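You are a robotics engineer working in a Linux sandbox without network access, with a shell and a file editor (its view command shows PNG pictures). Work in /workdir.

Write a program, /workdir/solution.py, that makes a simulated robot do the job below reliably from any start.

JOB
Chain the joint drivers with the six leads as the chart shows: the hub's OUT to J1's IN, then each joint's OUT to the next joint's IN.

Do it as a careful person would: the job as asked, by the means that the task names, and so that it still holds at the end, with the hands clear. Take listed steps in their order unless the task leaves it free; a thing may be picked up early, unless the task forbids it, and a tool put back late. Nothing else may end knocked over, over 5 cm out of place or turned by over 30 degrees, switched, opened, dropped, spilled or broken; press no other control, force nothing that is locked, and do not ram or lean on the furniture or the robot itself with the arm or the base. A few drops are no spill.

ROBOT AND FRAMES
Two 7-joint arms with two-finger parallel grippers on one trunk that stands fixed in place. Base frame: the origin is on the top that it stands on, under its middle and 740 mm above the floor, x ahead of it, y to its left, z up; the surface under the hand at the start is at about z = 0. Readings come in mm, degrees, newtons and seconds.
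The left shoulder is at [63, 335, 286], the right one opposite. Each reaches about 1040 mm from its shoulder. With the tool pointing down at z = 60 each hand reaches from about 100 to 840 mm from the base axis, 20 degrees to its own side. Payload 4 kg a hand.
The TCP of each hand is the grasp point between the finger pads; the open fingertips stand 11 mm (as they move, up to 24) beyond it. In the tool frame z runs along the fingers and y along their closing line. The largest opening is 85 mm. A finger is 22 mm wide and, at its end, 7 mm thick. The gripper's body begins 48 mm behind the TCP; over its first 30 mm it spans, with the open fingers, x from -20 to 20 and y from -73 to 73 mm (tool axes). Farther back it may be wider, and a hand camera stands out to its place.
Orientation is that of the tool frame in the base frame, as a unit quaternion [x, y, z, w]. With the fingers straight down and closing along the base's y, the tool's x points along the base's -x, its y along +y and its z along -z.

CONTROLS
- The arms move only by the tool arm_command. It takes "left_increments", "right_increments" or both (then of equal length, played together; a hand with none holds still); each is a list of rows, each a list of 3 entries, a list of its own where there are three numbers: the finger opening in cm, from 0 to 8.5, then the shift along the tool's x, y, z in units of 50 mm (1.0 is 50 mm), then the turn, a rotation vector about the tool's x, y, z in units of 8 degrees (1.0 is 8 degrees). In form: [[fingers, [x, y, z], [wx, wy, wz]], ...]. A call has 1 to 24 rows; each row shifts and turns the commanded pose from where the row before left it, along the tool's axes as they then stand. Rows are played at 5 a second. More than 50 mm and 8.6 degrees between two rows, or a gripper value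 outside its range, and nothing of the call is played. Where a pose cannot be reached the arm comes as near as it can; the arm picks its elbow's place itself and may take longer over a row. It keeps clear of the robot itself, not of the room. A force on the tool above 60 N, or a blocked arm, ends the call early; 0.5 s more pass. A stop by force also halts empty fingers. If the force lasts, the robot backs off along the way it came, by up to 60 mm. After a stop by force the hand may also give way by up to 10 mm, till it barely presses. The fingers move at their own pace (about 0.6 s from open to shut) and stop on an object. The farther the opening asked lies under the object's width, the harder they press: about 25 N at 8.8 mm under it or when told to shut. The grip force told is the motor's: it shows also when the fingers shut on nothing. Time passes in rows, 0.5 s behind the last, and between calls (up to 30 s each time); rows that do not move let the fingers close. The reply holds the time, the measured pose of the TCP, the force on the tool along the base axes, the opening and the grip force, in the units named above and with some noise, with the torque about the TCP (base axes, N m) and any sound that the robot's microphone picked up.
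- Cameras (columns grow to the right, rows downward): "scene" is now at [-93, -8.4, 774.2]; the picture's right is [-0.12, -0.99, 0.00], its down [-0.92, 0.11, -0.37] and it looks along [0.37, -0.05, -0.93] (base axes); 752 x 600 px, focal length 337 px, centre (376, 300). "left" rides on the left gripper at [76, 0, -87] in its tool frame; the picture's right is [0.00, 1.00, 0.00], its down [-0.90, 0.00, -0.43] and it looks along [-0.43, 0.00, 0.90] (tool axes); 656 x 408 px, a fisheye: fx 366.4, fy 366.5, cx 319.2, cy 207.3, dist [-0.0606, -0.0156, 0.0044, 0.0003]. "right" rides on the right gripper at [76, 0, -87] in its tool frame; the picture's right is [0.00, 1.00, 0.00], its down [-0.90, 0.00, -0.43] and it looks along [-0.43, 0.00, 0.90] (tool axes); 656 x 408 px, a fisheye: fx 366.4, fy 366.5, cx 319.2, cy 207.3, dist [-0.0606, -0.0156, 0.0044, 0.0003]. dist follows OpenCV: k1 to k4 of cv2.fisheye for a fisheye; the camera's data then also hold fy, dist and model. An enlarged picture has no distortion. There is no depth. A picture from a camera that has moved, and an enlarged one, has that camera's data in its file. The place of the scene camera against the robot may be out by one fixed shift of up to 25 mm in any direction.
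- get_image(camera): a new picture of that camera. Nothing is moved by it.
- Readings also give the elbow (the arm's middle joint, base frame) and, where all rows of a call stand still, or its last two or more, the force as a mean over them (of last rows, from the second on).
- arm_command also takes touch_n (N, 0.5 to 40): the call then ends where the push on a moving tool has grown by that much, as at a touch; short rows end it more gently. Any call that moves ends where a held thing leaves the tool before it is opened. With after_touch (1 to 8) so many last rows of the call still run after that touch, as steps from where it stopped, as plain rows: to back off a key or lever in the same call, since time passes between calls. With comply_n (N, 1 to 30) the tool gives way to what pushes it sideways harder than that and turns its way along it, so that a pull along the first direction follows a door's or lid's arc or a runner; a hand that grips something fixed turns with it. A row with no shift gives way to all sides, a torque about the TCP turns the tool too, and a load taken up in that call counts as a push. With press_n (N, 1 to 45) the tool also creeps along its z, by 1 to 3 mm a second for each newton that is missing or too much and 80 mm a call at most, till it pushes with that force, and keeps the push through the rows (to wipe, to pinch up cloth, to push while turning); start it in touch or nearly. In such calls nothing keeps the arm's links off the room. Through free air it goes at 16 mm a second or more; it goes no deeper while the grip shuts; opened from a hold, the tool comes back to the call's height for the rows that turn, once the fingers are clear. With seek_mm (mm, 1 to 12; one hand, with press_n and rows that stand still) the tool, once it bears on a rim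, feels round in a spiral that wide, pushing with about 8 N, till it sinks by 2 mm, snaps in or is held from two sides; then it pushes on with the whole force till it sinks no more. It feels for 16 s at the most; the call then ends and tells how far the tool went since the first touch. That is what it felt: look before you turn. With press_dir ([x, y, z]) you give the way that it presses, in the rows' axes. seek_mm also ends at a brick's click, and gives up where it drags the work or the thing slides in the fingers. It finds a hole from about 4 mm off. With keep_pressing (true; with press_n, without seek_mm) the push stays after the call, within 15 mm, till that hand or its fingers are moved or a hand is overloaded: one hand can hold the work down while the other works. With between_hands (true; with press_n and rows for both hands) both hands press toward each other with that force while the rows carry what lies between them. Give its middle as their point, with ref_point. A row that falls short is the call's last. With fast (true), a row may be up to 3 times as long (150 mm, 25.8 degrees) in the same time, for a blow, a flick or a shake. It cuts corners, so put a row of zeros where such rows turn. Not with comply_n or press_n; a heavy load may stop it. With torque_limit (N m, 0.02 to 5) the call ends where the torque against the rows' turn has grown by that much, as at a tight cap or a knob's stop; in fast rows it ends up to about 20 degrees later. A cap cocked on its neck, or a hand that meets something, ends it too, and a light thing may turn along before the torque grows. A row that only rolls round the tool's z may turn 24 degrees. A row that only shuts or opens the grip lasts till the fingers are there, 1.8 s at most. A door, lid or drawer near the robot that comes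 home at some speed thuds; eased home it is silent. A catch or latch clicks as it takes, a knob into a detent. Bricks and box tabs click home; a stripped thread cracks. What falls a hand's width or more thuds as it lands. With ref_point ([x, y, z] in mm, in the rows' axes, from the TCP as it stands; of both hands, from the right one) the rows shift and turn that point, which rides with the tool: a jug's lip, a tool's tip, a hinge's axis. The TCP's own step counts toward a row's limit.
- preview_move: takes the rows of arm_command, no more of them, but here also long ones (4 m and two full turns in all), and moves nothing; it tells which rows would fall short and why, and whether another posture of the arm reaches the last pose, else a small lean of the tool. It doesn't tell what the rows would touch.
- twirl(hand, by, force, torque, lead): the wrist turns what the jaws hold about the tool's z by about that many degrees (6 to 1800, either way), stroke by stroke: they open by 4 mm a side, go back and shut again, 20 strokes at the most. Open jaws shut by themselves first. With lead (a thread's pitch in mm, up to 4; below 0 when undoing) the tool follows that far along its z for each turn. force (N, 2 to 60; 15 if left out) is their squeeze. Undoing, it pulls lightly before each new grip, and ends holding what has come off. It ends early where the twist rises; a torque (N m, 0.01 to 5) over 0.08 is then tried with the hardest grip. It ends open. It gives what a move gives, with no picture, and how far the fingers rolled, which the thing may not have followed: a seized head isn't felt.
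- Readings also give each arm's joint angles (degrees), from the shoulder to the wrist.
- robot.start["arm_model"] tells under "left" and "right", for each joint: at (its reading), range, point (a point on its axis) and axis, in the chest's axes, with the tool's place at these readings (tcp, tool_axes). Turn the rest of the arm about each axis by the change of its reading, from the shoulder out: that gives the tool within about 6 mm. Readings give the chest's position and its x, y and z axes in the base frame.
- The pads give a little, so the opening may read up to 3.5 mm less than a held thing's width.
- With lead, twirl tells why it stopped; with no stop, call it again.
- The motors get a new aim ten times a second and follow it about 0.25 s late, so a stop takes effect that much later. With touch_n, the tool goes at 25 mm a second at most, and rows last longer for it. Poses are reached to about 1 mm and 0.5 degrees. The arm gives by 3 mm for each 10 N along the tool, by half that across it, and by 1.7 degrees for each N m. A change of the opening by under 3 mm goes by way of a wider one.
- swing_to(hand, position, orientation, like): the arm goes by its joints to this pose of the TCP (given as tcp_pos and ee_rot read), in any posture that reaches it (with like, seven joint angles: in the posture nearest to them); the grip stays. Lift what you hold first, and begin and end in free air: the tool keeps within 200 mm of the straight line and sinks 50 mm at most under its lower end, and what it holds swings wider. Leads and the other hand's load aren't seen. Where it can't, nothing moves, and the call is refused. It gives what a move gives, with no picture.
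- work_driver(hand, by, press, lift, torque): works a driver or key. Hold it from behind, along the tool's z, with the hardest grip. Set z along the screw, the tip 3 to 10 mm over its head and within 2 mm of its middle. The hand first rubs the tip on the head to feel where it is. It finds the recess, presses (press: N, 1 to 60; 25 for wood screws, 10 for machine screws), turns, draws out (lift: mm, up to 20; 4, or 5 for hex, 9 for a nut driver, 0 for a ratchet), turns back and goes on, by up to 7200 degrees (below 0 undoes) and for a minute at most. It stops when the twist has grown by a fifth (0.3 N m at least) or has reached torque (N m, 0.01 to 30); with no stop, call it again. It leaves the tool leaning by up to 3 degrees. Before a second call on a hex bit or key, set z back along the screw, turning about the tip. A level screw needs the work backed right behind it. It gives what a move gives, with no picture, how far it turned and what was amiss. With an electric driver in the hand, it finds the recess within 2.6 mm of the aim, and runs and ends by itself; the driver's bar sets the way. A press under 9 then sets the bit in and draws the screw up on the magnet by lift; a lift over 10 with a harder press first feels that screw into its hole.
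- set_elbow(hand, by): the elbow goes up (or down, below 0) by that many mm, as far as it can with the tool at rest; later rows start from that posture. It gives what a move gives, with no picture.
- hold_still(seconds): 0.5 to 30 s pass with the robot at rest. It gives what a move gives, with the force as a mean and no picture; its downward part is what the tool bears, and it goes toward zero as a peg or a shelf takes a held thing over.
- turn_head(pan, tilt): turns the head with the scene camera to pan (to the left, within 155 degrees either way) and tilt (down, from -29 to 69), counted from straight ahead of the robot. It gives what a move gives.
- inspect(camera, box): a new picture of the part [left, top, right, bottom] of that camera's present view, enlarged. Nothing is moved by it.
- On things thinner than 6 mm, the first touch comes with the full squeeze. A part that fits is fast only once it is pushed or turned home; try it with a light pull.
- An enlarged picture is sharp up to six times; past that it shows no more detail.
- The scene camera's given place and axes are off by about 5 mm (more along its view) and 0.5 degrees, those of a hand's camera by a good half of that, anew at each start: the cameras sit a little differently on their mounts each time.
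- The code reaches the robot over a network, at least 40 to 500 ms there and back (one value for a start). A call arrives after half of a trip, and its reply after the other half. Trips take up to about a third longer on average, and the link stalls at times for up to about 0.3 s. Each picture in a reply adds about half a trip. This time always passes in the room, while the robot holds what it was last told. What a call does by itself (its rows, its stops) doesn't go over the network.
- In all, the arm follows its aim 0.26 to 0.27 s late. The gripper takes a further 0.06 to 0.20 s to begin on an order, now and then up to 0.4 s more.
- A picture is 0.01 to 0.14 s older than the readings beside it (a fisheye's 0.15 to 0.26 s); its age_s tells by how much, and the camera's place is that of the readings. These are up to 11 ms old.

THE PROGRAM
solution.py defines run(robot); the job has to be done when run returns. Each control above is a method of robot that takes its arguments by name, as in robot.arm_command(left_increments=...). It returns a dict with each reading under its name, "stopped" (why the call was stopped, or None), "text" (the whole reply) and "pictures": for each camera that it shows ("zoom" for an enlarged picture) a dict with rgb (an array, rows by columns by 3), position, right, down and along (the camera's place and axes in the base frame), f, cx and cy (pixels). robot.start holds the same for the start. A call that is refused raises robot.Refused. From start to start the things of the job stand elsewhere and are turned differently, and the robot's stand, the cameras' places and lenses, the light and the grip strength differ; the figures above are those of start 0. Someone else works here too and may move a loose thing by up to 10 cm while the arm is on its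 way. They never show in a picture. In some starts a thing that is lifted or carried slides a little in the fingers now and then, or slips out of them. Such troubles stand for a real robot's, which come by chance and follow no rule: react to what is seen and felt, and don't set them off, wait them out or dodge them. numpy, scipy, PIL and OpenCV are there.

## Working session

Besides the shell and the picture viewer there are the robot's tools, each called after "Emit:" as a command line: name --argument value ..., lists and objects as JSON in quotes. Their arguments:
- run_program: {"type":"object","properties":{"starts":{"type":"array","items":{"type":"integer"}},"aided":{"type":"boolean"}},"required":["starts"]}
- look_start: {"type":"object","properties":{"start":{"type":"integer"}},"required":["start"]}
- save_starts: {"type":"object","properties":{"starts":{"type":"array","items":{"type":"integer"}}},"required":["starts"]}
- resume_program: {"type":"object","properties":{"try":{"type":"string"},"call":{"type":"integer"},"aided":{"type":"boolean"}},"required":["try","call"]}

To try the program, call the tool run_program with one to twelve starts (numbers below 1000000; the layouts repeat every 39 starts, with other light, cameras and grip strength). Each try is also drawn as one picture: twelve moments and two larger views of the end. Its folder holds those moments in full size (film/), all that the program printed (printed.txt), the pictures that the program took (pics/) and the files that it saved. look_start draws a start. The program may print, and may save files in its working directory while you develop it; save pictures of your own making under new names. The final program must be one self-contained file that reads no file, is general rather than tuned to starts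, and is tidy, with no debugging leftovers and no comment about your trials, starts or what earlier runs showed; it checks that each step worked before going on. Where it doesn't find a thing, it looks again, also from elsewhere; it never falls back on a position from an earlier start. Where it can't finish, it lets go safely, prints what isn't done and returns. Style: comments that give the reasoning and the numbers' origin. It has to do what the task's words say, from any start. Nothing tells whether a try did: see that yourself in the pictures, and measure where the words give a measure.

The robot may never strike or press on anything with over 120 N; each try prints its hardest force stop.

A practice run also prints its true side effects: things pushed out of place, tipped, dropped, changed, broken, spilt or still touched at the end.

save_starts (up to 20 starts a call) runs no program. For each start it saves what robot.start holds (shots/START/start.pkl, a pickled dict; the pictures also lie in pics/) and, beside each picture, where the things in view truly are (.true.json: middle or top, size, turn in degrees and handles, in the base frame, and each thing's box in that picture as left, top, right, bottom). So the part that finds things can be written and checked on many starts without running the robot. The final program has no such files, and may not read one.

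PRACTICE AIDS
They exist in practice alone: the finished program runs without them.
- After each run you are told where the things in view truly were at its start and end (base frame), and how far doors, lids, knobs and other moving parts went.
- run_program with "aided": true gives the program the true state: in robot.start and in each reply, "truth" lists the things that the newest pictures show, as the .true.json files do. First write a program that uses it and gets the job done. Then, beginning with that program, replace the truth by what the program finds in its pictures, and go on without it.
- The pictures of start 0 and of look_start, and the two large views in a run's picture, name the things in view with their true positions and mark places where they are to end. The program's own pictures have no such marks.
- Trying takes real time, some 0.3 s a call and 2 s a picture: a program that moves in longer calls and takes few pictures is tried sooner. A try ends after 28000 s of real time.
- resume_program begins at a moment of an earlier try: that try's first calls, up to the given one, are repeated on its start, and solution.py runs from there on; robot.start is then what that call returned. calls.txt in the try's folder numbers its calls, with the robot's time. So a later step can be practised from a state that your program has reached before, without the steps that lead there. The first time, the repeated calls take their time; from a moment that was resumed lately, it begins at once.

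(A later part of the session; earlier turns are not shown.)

View /workdir/runs/041_start1030/film.png

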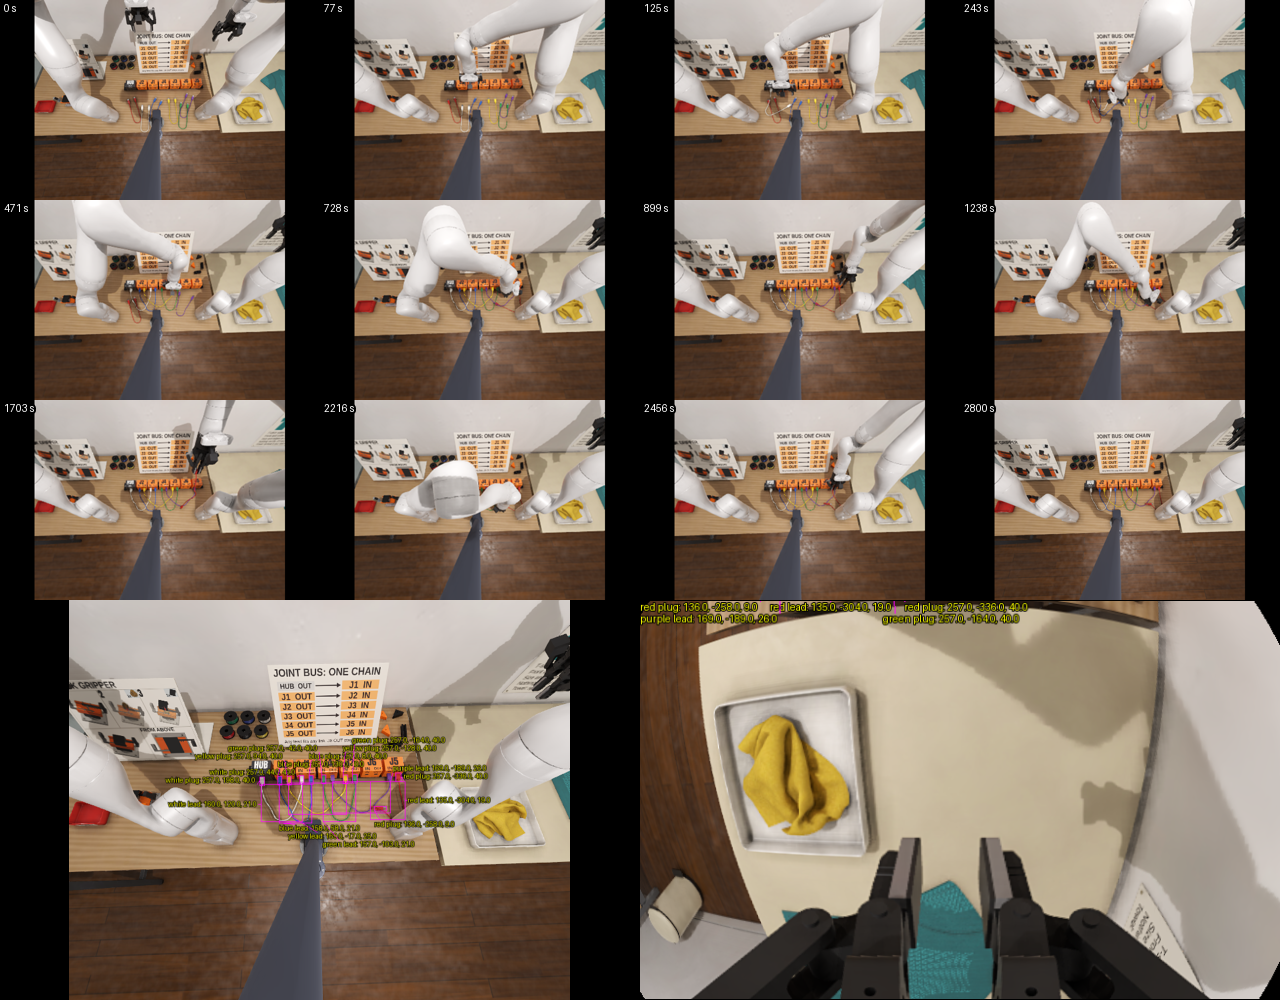

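```bash
cd /workdir && cat src/p3_arm.py
```

```text
# ---------------------------------------------------------------------------- moving

class GaveUp(Exception):
    """The job can't go on; the message says why."""


# With all angles zero the fingers point down and close along y. Pitch leans the wrist ahead.
Pose = namedtuple("Pose", "point yaw pitch roll", defaults=[0.0])
DOWN = np.diag([-1.0, 1.0, -1.0])


def tool_axes(pose):
    return turn("ZXY", [pose.yaw, pose.roll, pose.pitch]) @ DOWN


def pose_of(point, axes):
    yaw, roll, pitch = Rotation.from_matrix(axes @ DOWN).as_euler("ZXY", degrees=True)
    return Pose(point, yaw, pitch, roll)


def pivoted(pose, plug, axis, degrees):
    """The pose turned about one of a plug's axes through the tip of its nose."""
    own, tip = turn("z", plug.heading), on_plug(plug, [NOSE[1], 0.0, 0.0])
    matrix = own @ turn(axis, degrees) @ own.T
    return pose_of(tip + matrix @ (pose.point - tip), matrix @ tool_axes(pose))


def shifted(pose, by):
    return pose._replace(point=np.add(pose.point, by))


def drawn_back(pose, mm):
    return shifted(pose, -mm * tool_axes(pose)[:, 2])


class Arm:
    """One arm with its gripper and camera.

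    Rows count from the commanded pose, not the measured one, so that pose is kept as the aim.
    """

    def __init__(self, job, hand):
        self.job, self.hand = job, hand
        self.side = 1 if hand == "left" else -1
        self.opening = 85.0
        self.camera_error = np.zeros(3)
        self.aim = self.point, self.axes
        model = job.robot.start["arm_model"][hand]
        joints = np.array(model["point"], float)
        self.shoulder = joints[1] + job.robot.start["chest position"]
        self.wrist_length = np.linalg.norm(model["tcp"] - joints[5])

    def reading(self, name):
        return np.array(self.job.readings[f"{self.hand}_{name}"], float)

    @property
    def point(self):
        return self.reading("tcp_pos")

    @property
    def axes(self):
        return Rotation.from_quat(self.reading("ee_rot")).as_matrix()

    @property
    def width(self):
        return float(self.reading("grip_width"))

    @property
    def pose(self):
        return pose_of(*self.aim)

    def unwound(self, yaw):
        """The last joint can't pass its stop, which lies a quarter turn toward the other arm."""
        return wrap(yaw - 90 * self.side) + 90 * self.side

    def may_reach(self, pose, margin=0.0):
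        """A first sieve, by what the robot's previews allow.

        The elbow's range leaves 250 to 731 mm from shoulder to wrist. The camera has to stay
        100 mm from the other arm's first axis, the gripper and the wrist 117 mm.
        """
        wrist, *parts = pose.point + np.array(
            [(0, 0, -self.wrist_length), (54, 0, -122), (0, 0, -106), (0, 0, -250)]) @ tool_axes(pose).T
        room = np.linalg.norm((parts - self.shoulder * (1, -1, 1))[:, :2], axis=1) - (100, 117, 117)
        return 250 + margin < np.linalg.norm(wrist - self.shoulder) < 731 - margin and room.min() > margin

    def steps(self, path, step, swing):
        """Poses along straight lines from the aim through the path, at most so many mm and degrees apart."""
        for start, goal in zip([self.pose, *path], path):
            a, b = (np.array([*p.point, self.unwound(p.yaw), p.pitch, p.roll]) for p in (start, goal))
            count = int(max(np.linalg.norm(b[:3] - a[:3]) / step, np.linalg.norm(b[3:] - a[3:]) / swing)) + 1
            for between in np.linspace(a, b, count + 1)[1:]:
                yield Pose(between[:3], *between[3:])

    def rows(self, path, step, swing):
        rows, (point, axes) = [], self.aim
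        for pose in self.steps(path, step, swing):
            twist = Rotation.from_matrix(axes.T @ tool_axes(pose)).as_rotvec(degrees=True)
            rows.append([self.opening / 10, ((pose.point - point) @ axes / 50).tolist(), (twist / 8).tolist()])
            point, axes = pose.point, tool_axes(pose)
        return rows

    def still(self, count):
        return [[self.opening / 10, [0.0] * 3, [0.0] * 3]] * count

    def play(self, rows, **options):
        """Play rows, 24 to a call. False if something stopped them."""
        for first in range(0, len(rows), 24):
            if self.job.call("arm_command", **{f"{self.hand}_increments": rows[first:first + 24]},
                             **options)["stopped"]:
                self.aim = self.point, self.axes
                return False
        return True

    def allows(self, *path):
        """Whether the path is clear of the room, which the robot doesn't know, and within its reach."""
        if not all(is_clear(pose, self.job.row) for pose in self.steps(path, 25, 20)):
            return False
        rows = self.rows(path, 2000, 100)
        return "fall short" not in self.job.robot.preview_move(**{f"{self.hand}_increments": rows})["text"]

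    def route(self, *path):
        """The poses to pass on the way to a path, or None if there is no way.

        Close to the mast or the other arm the hand has no room to turn, so it may have to go by the middle.
        """
        middle = (240, self.side * np.clip(self.side * path[0].point[1], -170, 60), 170)
        for way in ([], [self.pose._replace(point=middle), path[0]._replace(point=middle)]):
            if self.allows(*way, *path):
                return way
        return None

    def go(self, *path, step=35, **options):
        """Move through the poses. True if the hand got to the last one."""
        point, axes = np.array(path[-1].point, float), tool_axes(path[-1])

        def arrived():
            # Poses are reached to 1 mm and 0.5 degrees.
            twist = np.degrees(Rotation.from_matrix(self.axes.T @ axes).magnitude())
            return np.linalg.norm(self.point - point) < 1.8 and twist < 1.2

        for _ in range(2):
            if not self.play(self.rows(path, step, 7) + self.still(1), **options):
                return False
            if arrived() or self.play(self.still(1)) and arrived():
                self.aim = point, axes
                return True
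            # The hand isn't just late: the aim has gone astray.
            self.aim, path = (self.point, self.axes), path[-1:]
        return np.linalg.norm(self.point - point) < 4

    def press(self, direction, newtons, seconds, path=(), **options):
        """Creep along a direction of the base frame till the hand pushes with this force, then ease off.

        The push is kept up while the hand goes through the path.
        """
        way = (direction @ self.axes).tolist()
        self.play(self.still(round(5 * seconds)) + self.rows(path, 4, 2), press_n=newtons, press_dir=way, **options)
        # The arm is springy: at 22 N its aim lies 15 mm beyond the hand, and would stay there.
        self.play(self.still(6), press_n=1.5, press_dir=way)
        self.aim = self.point, self.axes

    def fingers(self, opening):
        self.opening = opening
        self.play(self.still(4))

    def rise(self, z):
        if self.point[2] < z - 5:
            self.go(shifted(self.pose, [0, 0, z - self.point[2]]))

    def swing(self, pose, like):
        """Change posture in free air. False if the robot refuses."""
        try:
            self.job.call("swing_to", hand=self.hand, position=[float(v) for v in pose.point], like=like,
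                          orientation=Rotation.from_matrix(tool_axes(pose)).as_quat().tolist())
        except self.job.robot.Refused:
            return False
        self.aim = self.point, self.axes
        return np.linalg.norm(self.point - pose.point) < 20

    def park(self):
        """Out to the arm's own side, clear of the other arm and of the scene camera's view."""
        # A swing may sink by 50 mm, and the chart is 270 mm tall. It bulges toward the wall
        # behind the chart, unless the hand is first drawn in as close to the shoulder as it will end.
        self.rise(200)
        outward = (self.point - self.shoulder) * (1, 1, 0)
        x, y, _ = self.shoulder + outward * 370 / np.linalg.norm(outward)
        self.go(Pose((max(x, 230), y, 380), 0, 0))
        return any(self.swing(Pose((x, 600 * self.side, 380), 90 * self.side, 0), [-45, 10, 0, 80, 0, 90, 135])
                   for x in (330, 260, 400))

    def unpark(self):
        """In front of the trunk, elbow up."""
        return any(self.swing(Pose((x, 0, 340), 0, 0), [60, 10, 0, 100, 0, 70, 120]) for x in (230, 280))

    def picture(self, around=None, size=120):
        """A picture from the hand's camera, whole or enlarged round a point."""
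        data = self.job.robot.get_image(camera=self.hand)["pictures"][self.hand]
        picture = Picture(data, self.axes @ self.camera_error)
        return picture if around is None else self.job.enlarge(self.hand, picture, [around], size / 2)

    def calibrate(self):
        """Correct the camera's place by the look of the shut fingers; another place gives another background."""
        self.opening = 0.0
        for y in (0, -60, 60):
            self.go(Pose((200, y, 240), 0, 0))
            self.fingers(0.0)
            error = mount_error(self.picture(self.point + self.axes @ [PAD_HALF, 0, 5]), self.point, self.axes)
            if error is not None and np.linalg.norm(error) < 10:
                self.camera_error += error
                return

    def finger_outlines(self):
        """For each finger, points round its pad and round its links."""
        inner = self.width / 2
        pad = [(x, y, z) for x in (-13, 13) for y in (inner - 2, inner + 16) for z in (TIP + 2, -30)]
        links = [(x, y, z) for x in (-22, 22) for y in (inner - 6, inner + 45) for z in (-13, -50)]
        return [self.point + np.multiply(part, (1, side, 1)) @ self.axes.T
                for part in (pad, links) for side in (-1, 1)]


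def hand_points():
    """Points some 10 mm apart on the hand's outline, in tool axes."""
    # Pads, finger links, the gripper's body and the wrist as (half x, half y, z).
    sections = np.array([(11, 20, TIP), (11, 27, 15), (11, 27, -9), (19.5, 40, -14.5), (20, 60, -48),
                         (45, 60, -78), (45, 45, -130), (48, 48, -200), (48, 48, -360)])
    steps = np.linspace(-1, 1, 7)
    square = np.array([(a, b, 1) for a in steps for b in steps if 1 in (abs(a), abs(b))])
    rings = np.linspace(sections[:-1], sections[1:], 4).reshape(-1, 1, 3) * square
    camera = np.mgrid[50:101:12.5, -28:29:14, -112:-71:20].reshape(3, -1).T
    return np.vstack([rings.reshape(-1, 3), camera])


def is_clear(pose, row, seated=(), opening=OPENING, outline=hand_points()):
    """Whether the hand there stays off the bench, the mast, the boxes, their plugs and the chart."""
    points = pose.point + outline @ tool_axes(pose).T
    x, y, z = points.T
    ahead, left, _ = row.local(points).T
    low, high = np.array(BRACKET)
    hits = [z < 0.5,
            np.hypot(x, y) < np.where(z < high[2], FOOT_RADIUS, MAST_RADIUS) + 5,
            ((points > low - 5) & (points < high + 5)).all(1),
            # The boxes stand on a flat rail, which juts out at both ends.
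            (ahead > -0.5) & (ahead < 65) & (np.abs(left) < np.where(z < 12, 325, 305)) & (z < BOX_TOP + 1),
            # The chart stands 124 mm behind the boxes' fronts and leans back.
            (ahead > 110 + 0.45 * z) & (z < 290)]
    beside_plugs = (ahead > BOOT[0]) & (np.abs(z - SOCKET_Z) < 8)
    hits += [beside_plugs & (np.abs(left - row.aside(socket)) < 8 + (opening - OPENING) / 2) for socket in seated]
    return not np.any(hits)


class Grip(namedtuple("Grip", "back pitch reverse roll wide high", defaults=[0, False, 0.0])):
    """A way to hold a plug.

    back: how far behind its origin the fingertips close. pitch: how far the wrist leans toward its nose.
    reverse: whether the hand's camera is ahead of the fingers. roll: how far the wrist leans to the right.
    wide: whether the fingers come wide open. high: by how much they were kept from coming all the way down.
    """

    @property
    def on_body(self):
        return 8 < self.back < 25

    @property
    def on_cable(self):
        return self.back > 25

    @property
    def level(self):
        """A plug tilts to fit the pads, so it is upright again once the hand's sideways lean is undone."""
        return self._replace(roll=0)

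    @property
    def opening(self):
        # A plug's place is known to about 3 mm, so the narrow opening is for where there is no more room.
        return (11.0 if self.on_cable else OPENING) + 10 * self.wide

    @property
    def awkwardness(self):
        return (abs(self.pitch) / 10 + abs(self.roll) + 3 * self.reverse + 1.5 * (not self.wide)
                + self.on_body * (self.back - 14) / 6)

    def pose(self, plug):
        # Upright tips stop 5 mm over the bench and so pass over a 4 mm cable that lies there.
        # A leaning pad dips with one corner; the cable itself needs lower tips.
        dip = np.sin(np.radians(np.abs([self.pitch, self.roll]))) @ (PAD_HALF, OPENING / 2 + 7)
        height = max(1.5 if self.on_cable else 5.0, 2.0 + dip)
        if self.back == REAR and 10 < self.pitch < 25:
            # Held this high, the plug can go home while the leaning fingers' links pass over the box's edge.
            height = 0.45 * self.pitch
        tips = on_plug(plug, [-self.back, 0.0, height + self.high - LYING_Z])
        way = -1 if self.reverse else 1
        return drawn_back(Pose(tips, plug.heading + 180 * self.reverse, way * self.pitch, way * self.roll), TIP)


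# The grips that may suit a socket, the easiest first.
PUSHING_GRIPS = sorted((Grip(back, pitch, reverse) for back in (14, 17, REAR) for pitch in (0, 10, -10, 15, 22)
                        for reverse in (False, True)), key=lambda grip: grip.awkwardness)
```

```bash
cd /workdir && sed -n 1,330p src/p4_job.py
```

```text
# ---------------------------------------------------------------------------- the job

# One way to handle a plug. If it isn't direct, the plug is only brought to where it is handier.
Move = namedtuple("Move", "cost arm plug handle socket grip direct")


class Job:
    # Loose plugs travel with their axis this high: over the seated ones and their cables.
    CARRY_Z = 72.0
    # From this height a whole lead, 370 mm long when it hangs, clears them too.
    FETCH_Z = 410.0
    # A lead that lies this far from its link would drag its other plug through them.
    FAR = 280.0
    # A plain move costs 5 and one among hanging cables 50. A plug that takes more than this is stuck.
    PATIENCE = 110.0
    # The cost of a spot from which no single grip takes a plug to its socket.
    UNHANDY = 25.0

    def __init__(self, robot):
        self.robot, self.readings = robot, robot.start
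        self.arms = [Arm(self, "right"), Arm(self, "left")]
        self.arm = None         # the arm at work; the other one is parked
        self.hands = self.arms  # the arms that may take the present lead from where it lies
        self.row = None
        self.loose = {colour: [] for colour in LEADS}   # the loose plugs as last seen
        self.seated = {}        # socket: colour of the plug that is home in it
        self.leads = {}         # link: colour of its lead
        self.tried = []         # the moves so far, so that one which changed nothing isn't repeated
        self.laid = []          # likewise the spots on which plugs were laid down
        self.pushes = {}        # socket: the arms and grips that suit it
        self.effort = 0.0       # the cost of the moves since a plug last went in
        self.rolls = 0          # how often a plug was found on its side
        self.sounds = []

    def call(self, control, **arguments):
        self.readings = getattr(self.robot, control)(**arguments)
        self.sounds += [line for line in self.readings["text"].splitlines() if line.startswith("heard")]
        return self.readings

    def heard(self, sound):
        """Whether that sound has come since it was last asked for."""
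        count = len(self.sounds)
        self.sounds = [line for line in self.sounds if sound not in line]
        return len(self.sounds) < count

    def enlarge(self, camera, picture, points, margin):
        """An enlarged picture of the part of this one that holds the points."""
        pixels, size = picture.pixel(points), picture.rgb.shape[1::-1]
        low = np.clip(pixels.min(0) - margin, 0, np.subtract(size, 40))
        high = np.clip(pixels.max(0) + margin, low + 40, size)
        reply = self.robot.inspect(camera=camera, box=[int(v) for v in (*low, *high)])
        return Picture(reply["pictures"]["zoom"], picture.eye - picture.data["position"])

    def use(self, arm):
        """Bring this arm in, after parking the other."""
        if arm is self.arm:
            return
        if self.arm is not None and not self.arm.park():
            raise GaveUp(f"the {self.arm.hand} arm can't get out of the way")
        self.arm = arm
        if not arm.unpark():
            raise GaveUp(f"the {arm.hand} arm can't get to the bench")

    def look_from(self, pose):
        """A picture from this pose over the bench, or from as near to it as the hand gets."""
        # Each arm works best across the trunk.
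        if self.arm is None or pose.point[1] * self.arm.side > 200:
            self.use(self.arms[0] if pose.point[1] > 0 else self.arms[1])
        arm, middle = self.arm, np.array([240, -100 * self.arm.side, pose.point[2] + 20])
        arm.rise(110)
        arm.opening = 85.0
        for share in np.linspace(0, 1, 9):
            view = shifted(pose, share * (middle - pose.point))
            way = arm.route(view) if arm.may_reach(view, 12) else None
            if way is not None:
                break
        else:
            arm.rise(300)
            arm.unpark()
            way = []
        arm.go(*way, view)
        return arm.picture()

    def look_down(self, x, y, height, pitch=15):
        """A picture with the camera over this point. Leant by 15 degrees it looks nearly straight down."""
        pose = Pose(np.array([max(x, 90), y, height]), 0, pitch)
        return self.look_from(shifted(pose, -tool_axes(pose) @ CAMERA))

    def look_at_row(self, aside, height=150):
        """Over the boxes' fronts the sockets show in the middle of the picture, clear of the fingers."""
        return self.look_from(Pose(self.row.point(-10, aside, height), self.row.yaw, 0))

    # ------------------------------------------------------------------ finding things

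    def read_labels(self):
        """The rough row and the scene picture that it was read from."""
        for head in (None, (0, 62), (-20, 55), (20, 55)):
            if head:
                self.call("turn_head", pan=head[0], tilt=head[1])
            whole = Picture(self.robot.get_image(camera="scene")["pictures"]["scene"])
            scene = self.enlarge("scene", whole, [(x, y, 0) for x in (0, 400) for y in (-480, 380)], 5)
            rough = read_row(scene) or read_row(whole)
            if rough:
                return rough, scene
        raise GaveUp("the labels of the boxes can't be read")

    def measure_row(self):
        """Measure the sockets with both hands' cameras, which calibrates these as well."""
        for height in (150, 190):
            sightings = []
            for arm in self.arms[::-1]:
                self.use(arm)
                arm.calibrate()
                pictures = [self.look_at_row(-across * arm.side - self.row.middle[1], height)
                            for across in (-110, 30, 170)]
                error = -SIGHT / SIGHT[2] * height_error(pictures, self.row)
                arm.camera_error += error
                for picture in pictures:
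                    picture.eye += arm.axes @ error
                    sightings += find_sockets(picture, self.row).items()
            row = fit_row(self.row, sightings)
            if row:
                return row
        raise GaveUp("the sockets can't be made out")

    def find_things(self):
        self.row, scene = self.read_labels()
        row = self.measure_row()
        # The row also shows how far the scene camera is out, so its picture gives the leads' places.
        scene.eye, self.row = scene.eye + row.middle - self.row.middle, row
        finder = self.finder(scene, (90, -50), (380, 1000))
        for colour in LEADS:
            self.loose[colour] = finder.find(colour, 1.0)[:2]
            if not self.loose[colour]:
                self.locate(colour)

    def finder(self, picture, middle, size, step=1.0):
        """A PlugFinder for the bench, blind to the boxes, the seated plugs and the robot itself."""
        plan = Plan(picture, (*middle, LYING_Z), size, step)
        plan.hide([self.row.point(x, y, z) for x in (0, 65) for y in (-320, 320) for z in (0, BOX_TOP)])
        for socket in self.seated:
            plan.hide(on_plug(self.row.seated(socket), corners((-30, 0, 9, 9, 7, 7))))
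        ring = FOOT_RADIUS * np.array([turn("z", angle)[:, 0] for angle in range(0, 360, 30)])
        for foot in FEET:
            plan.hide(np.vstack([foot + ring, foot + ring + (0, 0, 30)]))
        if picture.eye[2] > BRACKET[1][2] + 30:
            plan.hide([(x, y, z) for x, _, _ in BRACKET for _, y, _ in BRACKET for _, _, z in BRACKET])
        if picture.eye[2] < 600:
            for outline in self.arm.finger_outlines():
                plan.hide(outline)
        return PlugFinder(plan, wood_tint(picture, self.row))

    def locate(self, colour):
        """A lead's loose plugs and the view that shows them; it looks further till it has them."""
        face, wanted = self.row.middle[0], 2 - list(self.seated.values()).count(colour)
        # A lead that hasn't been seen yet is most likely hidden by the mast.
        expected = np.mean([p.y for p in self.loose[colour]] or 0.0)
        sweep = sorted(range(-300, 301, 150), key=lambda y: abs(y - expected))
        # Upright, the camera sees to the foot of the boxes; leant by 35 degrees it looks back past the mast.
        views = ([(face - 105, expected, 15), (face - 80, expected - 60, 0), (150, expected + 60, 35)]
                 + [(x, y, pitch) for x, pitch in ((face - 105, 15), (150, 35), (face - 80, 0)) for y in sweep])
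        best = [], None
        for count, (x, y, pitch) in enumerate(views):
            finder = self.finder(self.look_down(x, y, 320, pitch), (110, y), (380, 600))
            best = max(best, (finder.find(colour)[:wanted], finder), key=lambda found: len(found[0]))
            if len(best[0]) == wanted or best[0] and count >= 2:
                self.loose[colour] = best[0]
                return best
        raise GaveUp(f"no loose {colour} plug can be found")

    def look_closely(self, plug):
        """The plug seen from straight above, where hanging cables show in their true places, or None."""
        x, y, _ = on_plug(plug, [-25, 0, 0])
        finder = self.finder(self.look_down(x, y, 240), (x - 20, y), (240, 300), 0.7)
        near = [p for p in finder.find(plug.colour, 0.25) if gap(p, plug) < 20]
        return self.clutter(finder, min(near, key=lambda p: gap(p, plug))) if near else None

    def clutter(self, finder, plug):
        # A lead that is plugged in keeps within 70 mm of its two sockets, left and right.
        spans = {colour: self.span(link) + (-70, 70) for link, colour in self.leads.items() if self.begun(link)}
        return Clutter(finder, plug, spans)

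    def begun(self, link):
        return any(socket in self.seated for socket in link)

    def span(self, link):
        return np.sort([self.row.seated(socket).y for socket in link])

    def buried(self, plug, link):
        """Under how many of the links before this one a plug lies; one just beside it counts in part."""
        # A lead that is plugged in reaches about 150 mm out from the boxes.
        near = np.clip((self.row.local(place(plug))[0] + 190) / 40, 0, 1)
        return near * sum(np.clip(min(plug.y - low, high - plug.y) / 50 + 0.7, 0, 1)
                          for low, high in map(self.span, LINKS[:LINKS.index(link)]))

    def travel(self, link, colour):
        return abs(np.mean([p.y for p in self.loose[colour]]) - self.span(link).mean())

    def choose_lead(self, link):
        """The free lead for this link, such that the leads still to come don't get buried under it.

        That matters more than a short way: a buried lead is hard to grip and ends up woven into the others.
        """
        links = [other for other in LINKS if other not in self.leads]
        colours = [colour for colour in LEADS if colour not in self.leads.values()]

        def cost(other, colour):
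            way = self.travel(other, colour) / self.FAR
            buried = np.mean([self.buried(plug, other) for plug in self.loose[colour]])
            # For the last link the bench is free, so a far lead can be lifted out and brought over whole.
            return 0.2 + buried / 2 if way > 1 and other == LINKS[-1] else 2 * way ** 4 + buried

        _, choice = linear_sum_assignment([[cost(other, colour) for colour in colours] for other in links])
        return colours[choice[links.index(link)]]

    def proud(self, picture, socket, colour):
        """How far the plug in this socket stands out from home, or None if there is none."""
        home = self.row.seated(socket, colour)
        plan = Plan(picture, body_middle(home), (90, 60), 0.5, home.heading)
        return PlugFinder(plan, wood_tint(picture, self.row)).proud(home)

    # ------------------------------------------------------------------ planning a move

    def grips(self, clutter):
        """(cost, handle, grip) for the ways to grip a lying plug."""
        plug, options = clutter.plug, []
        vain = [move for move in self.tried if gap(move.plug, plug) < 10]
        for handle, back in clutter.holds():
            tips = on_plug(handle, [-back, 0, 0])
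            # A poor fit means that the plug lies askew or on its twin; then the cable is the safer hold.
            base = 4 + back / 20 if back > REAR else 4 * (back < 8) + 12 * (plug.score < 0.6)
            base += sum(5 * (np.linalg.norm(on_plug(m.handle, [-m.grip.back, 0, 0]) - tips) < 12) for m in vain)
            for pitch, wide in product((0, 10, -10, 15, 22, -20, 30, 40, 50), (True, False)):
                cost = base + clutter.in_the_way(handle, Grip(back, pitch, False, wide=wide))
                # Only a hand that leans sideways gets at a plug beyond an arm's foot.
                rolls = (0, -10, 10, -18, 18) if back <= 20 and not wide else (0,)
                for grip in (Grip(back, pitch, reverse, roll, wide) for reverse in (False, True) for roll in rolls):
                    again = sum(2 * (m.grip[1:3] == grip[1:3]) + (m.grip.wide == wide) for m in vain)
                    options.append((cost + grip.awkwardness + again, handle, grip))
        return options

    def approach(self, grip, handle):
        """Poses from above the hanging cables down to the grasp."""
        return [drawn_back(grip.pose(handle), mm) for mm in (60, 30, 0)]

    def gets_at(self, arm, grip, handle, margin=0.0):
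        return all(arm.may_reach(pose, margin) and is_clear(pose, self.row, self.seated, grip.opening)
                   for pose in self.approach(grip, handle))

    def carry(self, grip, plug, goal):
        """Poses that lift a held plug, carry it and lower it to the goal."""
        lift, over = self.CARRY_Z - plug.z, goal._replace(z=self.CARRY_Z)
        up = drawn_back(grip.pose(plug), lift) if grip.pitch > 25 else shifted(grip.pose(plug), [0, 0, lift])
        # The straight way to a socket right before an arm's foot would graze that foot.
        tight = any(np.hypot(goal.x - x, goal.y - y) < 160 for x, y, _ in FEET[1:])
        return [up, *map(grip.level.pose, [over._replace(y=plug.y)] * tight + [over, goal])]

    def before(self, socket):
        """A plug lined up with the socket, its nose 5 mm short of it."""
        return drawn_out(self.row.seated(socket), 17)

    def way_in(self, move):
        """The high poses and the low ones that take a held plug to just before its socket."""
        link, before = link_of(move.socket), self.before(move.socket)
        right, left = self.span(link)
        middle = (left + right) / 2
        side, stops = np.sign(before.y - middle), [before]
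        # The loop between neighbouring boxes reaches 186 mm out; off the bench it would lodge on the mast's foot. So
        # the second plug goes outward, which draws the loop off, and comes back low, which lays it under that foot.
        by_mast = left - right < 1.5 * BOX_PITCH and np.hypot(self.row.middle[0] - 186, middle) < FOOT_RADIUS
        if by_mast and self.begun(link) and all(side * (self.row.seated(s).y - before.y) < 0 for s in self.seated):
            # 28 mm aside, the fingers pass the next plug and the camera passes the mast's bracket.
            near = drawn_out(before, 20)._replace(y=before.y + 28 * side)
            outward = before._replace(y=before.y + 115 * side, z=3 * LYING_Z)
            stops = [outward, near._replace(z=LYING_Z + 2), near, before]
        return self.carry(move.grip, move.handle, stops[0])[:-1], [move.grip.level.pose(stop) for stop in stops]

    def inserts(self, arm, grip, socket):
        """Whether this grip suits the push into the socket."""
        poses = map(grip.level.pose, (self.before(socket), self.row.seated(socket)))
        return grip.on_body and all(arm.may_reach(pose) and is_clear(pose, self.row) for pose in poses)

    def hemmed(self, plug):
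        """How closely a lying plug is shut in between the boxes and a seated plug, from 0 to 1."""
        ahead, left, _ = self.row.local(place(plug))
        nearest = min((abs(left - self.row.aside(socket)) for socket in self.seated), default=np.inf)
        return np.clip((ahead + 70) / 25, 0, 1) * np.clip((90 - nearest) / 30, 0, 1)

    def pairings(self, plugs, link, far):
        """(plug, socket, cost). The lead's left leg goes to the left, so that it doesn't twist into a loop."""
        sockets = sorted((s for s in link if s not in self.seated), key=self.row.aside)
        if len(plugs) < len(sockets):
            sockets = [min(sockets, key=lambda s: abs(self.row.seated(s).y - plugs[0].y))]
        if len(plugs) == 1:
            return [(plugs[0], sockets[0], 0.0)]
        # The legs are compared half way to the bend, since the plugs themselves may lie crossed.
        plugs = sorted(plugs, key=lambda p: drawn_out(p, 85).y)
        pairings = []
        for plug, twin, socket, outward in zip(plugs, plugs[::-1], sockets, (-1, 1)):
            # The first plug has to draw away from its twin, or it pushes that one ahead of it and ends up over it.
            # Even so the twin creeps toward the boxes, which may leave the fingers no room.
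            spread = outward * (self.row.seated(socket).y - twin.y)
            cost = np.clip(90 - spread, 0, 120) / 2 + 8 * self.hemmed(twin)
            if far:
                # Carried by its leading leg, a lead trails its other plug toward the open middle of the bench.
                cost = 30.0 * (spread < 0)
            pairings.append((plug, socket, cost))
        return pairings

    def plan(self, choices):
        """The cheapest move that the robot can make, and the way to it, given (clutter, socket, cost)."""
        def hopeless(move):
            return (not self.gets_at(move.arm, move.grip, move.handle)
                    or move.direct and not self.inserts(move.arm, move.grip, move.socket))

        moves = [Move(cost + extra + 8 * (not direct), arm, clutter.plug, handle, socket, grip, direct)
                 for clutter, socket, extra in choices for cost, handle, grip in self.grips(clutter)
                 for arm in self.hands for direct in {False, grip.on_body}]
        # Only the arm at work can be asked what it reaches. A change of arms takes 15 s, so each weighs more.
        change = 2.5

        def price(move):
            return move.cost + change * (move.arm is not self.arm)

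        while moves := list(dropwhile(hopeless, sorted(moves, key=price))):
            _, arm, _, handle, socket, grip, direct = moves[0]
            change += 3 * (arm is not self.arm)
            self.use(arm)
            path = self.approach(grip, handle)
            if direct:
```

```bash
cd /workdir && awk 'NR>330' src/p4_job.py | sed '/def plug_in/,$d'
```

```text
                path += [*chain(*self.way_in(moves[0])), grip.level.pose(self.row.seated(socket))]
            way = arm.route(*path)
            if way is not None:
                return moves[0], way
            # Grips that differ only by a few mm along the plug stand or fall together.
            moves = [m for m in moves if abs(m.grip.back - grip.back) > 10
                     or (m.arm, m.handle, m.grip[1:4], m.direct) != (arm, handle, grip[1:4], direct)]
        raise GaveUp(f"no hand gets at the {choices[0][0].plug.colour} plug")

    def pushing_grips(self, socket):
        """(arm, grip) for the ways to push the present lead into the socket, the easiest first."""
        if socket not in self.pushes:
            self.pushes[socket] = [(arm, grip) for grip in PUSHING_GRIPS for arm in self.arms
                                   if self.inserts(arm, grip, socket)]
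        return [(arm, grip) for arm, grip in self.pushes[socket] if arm in self.hands]

    def handiness(self, spot, socket):
        """The cost of taking a plug from this spot to the socket."""
        # The margin allows for the plug springing back a little when it is let go.
        return next((grip.awkwardness for arm, grip in self.pushing_grips(socket) or product(self.hands, PUSHING_GRIPS)
                     if self.gets_at(arm, grip, spot, 12)), self.UNHANDY)

    def spots(self, colour, anchor=None):
        """Places for a plug in front of the row. If its twin is plugged in, the cable turns it away from that."""
        points = [self.row.point(ahead, left, LYING_Z)
                  for ahead in range(-35, -136, -20) for left in range(-320, 321, 16)]
        return [Plug(colour, x, y, z, self.row.yaw + (np.clip((y - anchor.y) / 4, -40, 40) if anchor else 0), 0.0)
                for x, y, z in points]

    # ------------------------------------------------------------------ handling a plug

    def pick(self, move, way):
        """Close the fingers on the plug or its cable. Returns the move as it then stands, or None if they miss."""
        arm, grip = move.arm, move.grip
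        above, _, grasp = self.approach(grip, move.handle)
        arm.opening = grip.opening
        if not arm.go(*way, above):
            return None
        # A plug that has been laid down may lie on another one and hide it; fingers low down would take both.
        laid = any(spot.colour == move.plug.colour for spot in self.laid)
        if laid and grip.on_body and arm.go(shifted(grasp, [0, 0, 15]), step=5, touch_n=6):
            arm.fingers(9.0)
            if arm.width > 12:
                arm.fingers(0.0)
                return move._replace(direct=False)
            arm.fingers(grip.opening)
        if not arm.go(grasp, step=5, touch_n=6):
            if 5 < arm.point[2] - grasp.point[2] < 10 and not grip.on_cable:
                # A fingertip stands on a plug. Feeling round for the gap shifts that plug, and maybe this one.
                arm.press(DOWN[:, 2], 6, 1.0, seek_mm=5)
                arm.go(grasp, step=5, touch_n=6)
                move = move._replace(direct=False)
            high = arm.point[2] - grasp.point[2]
            if high > (3 if grip.on_cable else 5):
                return None
            move = move._replace(grip=grip._replace(high=high), direct=move.direct and high < 3.5)
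        arm.fingers(0.0)
        # The body measures 13 by 15 mm and 19.6 across its corners. One cable reads up to 3.5 mm, two over 6.
        return move if (0.5 < arm.width < 4.8 if grip.on_cable else 8.0 < arm.width < 20.5) else None

    def slide_out(self, move, clutter):
        """Slide the held plug over the bench, out from under other leads. Returns the move from there on."""
        _, arm, plug, handle, socket, grip, _ = move
        options = []
        for angle in range(-100, 101, 25):
            for length in (20, 35, 50, 70):
                dx, dy, _ = -length * turn("z", handle.heading + angle)[:, 0]
                spot, goal = (p._replace(x=p.x + dx, y=p.y + dy) for p in (plug, handle))
                if self.gets_at(arm, grip, goal):
                    # Pulled sideways by a long stretch of cable, the plug lags behind.
                    cost = clutter.in_the_way(handle, grip._replace(wide=False), goal) + abs(angle) * grip.back / 2000
                    cost += (clutter.covers(spot, grip.back) / 5 if move.direct
                             else self.handiness(spot, socket) + clutter.crowding(spot))
                    options.append((cost + length / 30, spot, goal._replace(z=LYING_Z + 2)))
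        for _, spot, goal in sorted(options)[:6]:
            if arm.allows(grip.pose(goal)):
                arm.go(grip.pose(goal), step=5, touch_n=7)
                return move._replace(plug=spot, handle=goal)
        return move

    def let_go(self):
        """Open just wide enough to clear the plug and draw back, feeling for a cable on a finger."""
        arm = self.arm
        arm.fingers(max(arm.opening, OPENING))
        goal = drawn_back(arm.pose, 60)
        for _ in range(3):
            if arm.go(goal, step=5, touch_n=5):
                return
            # Giving way to its pull slackens the cable, so that it drops off the opened fingers.
            pull = arm.reading("contact_force") * (1, 1, 0)
            give = 12 * pull / max(np.linalg.norm(pull), 1.0)
            arm.opening = 45.0
            arm.go(shifted(arm.pose, give), step=4, touch_n=7)
            goal = shifted(goal, give)
        arm.go(goal, step=5)

    def insert(self, grip, socket):
        """Push the held plug, which stands before the socket, home. True if it snapped in."""
        arm, before = self.arm, self.before(socket)
        self.heard("snap")
        # A cable that runs over another lead lifts its plug's tail, so a nose that points down is allowed for
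        # first. The tip of such a nose lay 2 mm low, on the bench; that of one which lay on something was high.
        for tilt, rise, seek in ((0, 0, None), (0, 2, 4), (9, 0, 8), (-9, -5, 5)):
            pose = pivoted(grip.pose(before), before, "y", -tilt)
            pose = shifted(pose if not tilt or arm.allows(pose) else grip.pose(before), [0, 0, rise])
            arm.go(pose, step=4)
            # The nose rubs with about 11 N and latches below 20 N.
            arm.press(self.row.ahead, 22, 2.4, **({"seek_mm": seek} if seek else {}))
            # The nose meets the box after 5 mm.
            entered = (arm.point - pose.point) @ self.row.ahead > 9
            if self.heard("snap") or entered and self.ease_in(grip, socket):
                return True
            arm.go(pose, step=4)
            if entered:
                break
        return False

    def ease_in(self, grip, socket):
        """Free a nose that has wedged part way in, as one does that is over 5 degrees askew. True if it snaps."""
        arm, home = self.arm, self.row.seated(socket)
        # Rocked the one way, the plug lines up; rocked the other way, the socket turns it in the pads.
        for angle in (-11, 11):
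            rocked = (pivoted(arm.pose, drawn_out(home, NOSE[1]), "y", share * angle) for share in (1, 0.5))
            pose = next(filter(arm.allows, rocked), None)
            if pose is not None:
                arm.press(self.row.ahead, 24, 0.8, [pose, arm.pose])
                if self.heard("snap"):
                    return True
        # At this force it creeps in the pads, which leaves it free to line up.
        arm.press(self.row.ahead, 38, 1.6)
        if self.heard("snap"):
            return True
        # By now it has crept so far that the hand meets the box. The socket holds it while the hand grips anew.
        arm.fingers(OPENING)
        arm.go(grip.pose(drawn_out(home, 6)), step=4)
        arm.fingers(0.0)
        arm.press(self.row.ahead, 24, 2.0)
        return self.heard("snap")

    def put_down(self, move, clutter, twin, roll=0):
        """Lay the held plug on a free spot from which one grip takes it on to the socket.

        The twin is the lead's other plug. With a roll, the plug is turned about its length on the way.
        """
        _, arm, plug, handle, socket, grip, _ = move
        side = np.sign(self.row.seated(socket).y - self.span(link_of(socket)).mean())
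        anchor = twin if self.begun(link_of(socket)) else None

        def descent(spot, lean):
            # A rolled hand's lower finger hangs 10 mm under the plug.
            levels = (spot._replace(z=z) for z in (self.CARRY_Z, LYING_Z + (11 if roll else 1)))
            return [pivoted(lean.pose(level), level, "x", roll) for level in levels]

        def cost(spot):
            # Crossing its twin would twist the lead, and crossing other leads may wind it round them.
            crossed = max(0.0, (90 if anchor else 40) - side * (spot.y - twin.y)) / 3 + clutter.crossed(spot) / 30
            again = sum(5 * (gap(spot, other) < 25) for other in self.laid if other.colour == plug.colour)
            return self.handiness(spot, socket) + clutter.crowding(spot) + crossed + again + gap(spot, plug) / 60

        # A hand that leans steeply, as it must by the mast, would meet the boxes; it rights itself on the way.
        leans = {grip, grip.level} | {grip.level._replace(pitch=p) for p in (22, 10) if 0 < grip.pitch - p <= 30}
        # The cable between the boots is about 300 mm long.
        options = [(cost(spot) + (grip.pitch - lean.pitch) / 15 + abs(lean.roll) / 5, spot, lean)
                   for spot in self.spots(plug.colour, anchor) + [drawn_out(clutter.plug, 15)] for lean in leans
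                   if gap(spot, twin) < 220 and self.gets_at(arm, lean, spot)
                   and all(arm.may_reach(p) and is_clear(p, self.row, self.seated) for p in descent(spot, lean))]
        for _, spot, lean in sorted(options)[:25] + [(0, handle, grip)]:
            across = [self.carry(grip, handle, spot)[0], lean.pose(spot._replace(z=self.CARRY_Z))]
            down = descent(spot, lean)
            if arm.allows(*across, *down) and is_clear(down[-1], self.row, self.seated):
                # Fingers that stand too wide may hold another lead's cable as well.
                arm.go(*across, down[0], **({"step": 5, "touch_n": 7} if roll else {"step": 20}))
                arm.go(down[1], step=5, touch_n=5)
                self.loose[plug.colour] = [spot]
                self.laid.append(spot)
                return
        if roll:
            self.put_down(move, clutter, twin)

    def fetch(self, move, link):
        """Lift a whole lead by the held plug, carry it over the others and let it down by its link.

        If the move is direct, the plug itself stays in the air, and the move from there on is returned.
        """
        _, arm, plug, handle, socket, _, direct = move
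        grip, other, self.hands, self.effort = move.grip.level, link[socket == link[0]], self.arms, 0.0
        side = np.sign(self.row.aside(other) - self.row.aside(socket))

        def landings(spot):
            """Where the plugs come to lie: the lead takes its U again, and that springs back and round."""
            ends = [(other, 55, 98, 52)] if direct else [(other, 92, 58, 37), (socket, 18, 6, 20)]
            return [(spot._replace(x=spot.x - back, y=spot.y + side * aside, heading=spot.heading + side * angle), goal)
                    for goal, back, aside, angle in ends]

        # With the inner socket filled first, the other plug may be pushed too close to an arm's foot.
        if direct and side * self.span(link).mean() > 0:
            direct = self.handiness(*landings(self.before(socket)._replace(z=LYING_Z))[0]) < self.UNHANDY

        def cost(spot):
            total = sum(self.handiness(*landing) for landing in landings(spot))
            # The U's legs come down 46 mm apart, and should keep 50 mm from the seated plugs. Other leads' loops
            # begin 100 mm from the boxes, and beyond the row's ends there may be no bench.
            for leg, goal in [(spot._replace(y=spot.y + 46 * side), other)] + [(spot, socket)] * (not direct):
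                ahead, left, _ = self.row.local(place(leg))
                total += (sum(max(0.0, 50 - abs(left - self.row.aside(s))) for s in self.seated)
                          + max(0.0, -55 - ahead) / 4 + max(0.0, abs(left) - 330) + gap(leg, self.before(goal)) / 60)
            return total

        def descents(spot):
            # The hanging plug meets the bench first, and must not swing onto the boxes.
            over = [grip.pose(drawn_out(spot, 25)._replace(z=z)) for z in (self.FETCH_Z, 250)]
            if direct:
                return [over + [grip.pose(self.before(socket)._replace(y=spot.y, z=self.CARRY_Z))]]
            # A plug that is only let go may as well hang its nose, if the arm has to lean more than it did.
            leans = [grip._replace(pitch=grip.pitch + more) for more in (0, 10, 20, 30)]
            return [over + [lean.pose(spot._replace(z=z)) for z in (self.CARRY_Z, LYING_Z + 1)]
                    for lean in leans if self.gets_at(arm, lean, spot)]

        options = [(spot, path) for spot in self.spots(plug.colour)
                   if gap(spot, self.before(socket)) < 200 or not direct
                   for path in descents(spot) if all(map(arm.may_reach, path))]
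        top = plug._replace(x=200, y=np.clip(plug.y, -170, 170), z=self.FETCH_Z, heading=0)
        lift = [self.carry(move.grip, handle, top)[0], grip.pose(top)]
        for spot, path in sorted(options, key=lambda option: cost(option[0]))[:40]:
            if not arm.allows(*lift, *path):
                continue
            if not arm.go(*lift, step=5, touch_n=7):
                # The lead has caught on another one.
                arm.go(lift[0], move.grip.pose(handle._replace(z=LYING_Z + 3)), step=5, touch_n=7)
                return None
            self.loose[plug.colour] = [end for end, _ in landings(spot)]
            arm.go(path[0], step=12)
            arm.play(arm.still(10))
            arm.go(*path[1:3], step=12)
            if direct:
                low = self.before(socket)._replace(colour=plug.colour, y=spot.y, z=self.CARRY_Z)
                return move._replace(plug=low, handle=low, grip=grip)
            arm.go(path[3], step=5, touch_n=5)
            break
        return None
```

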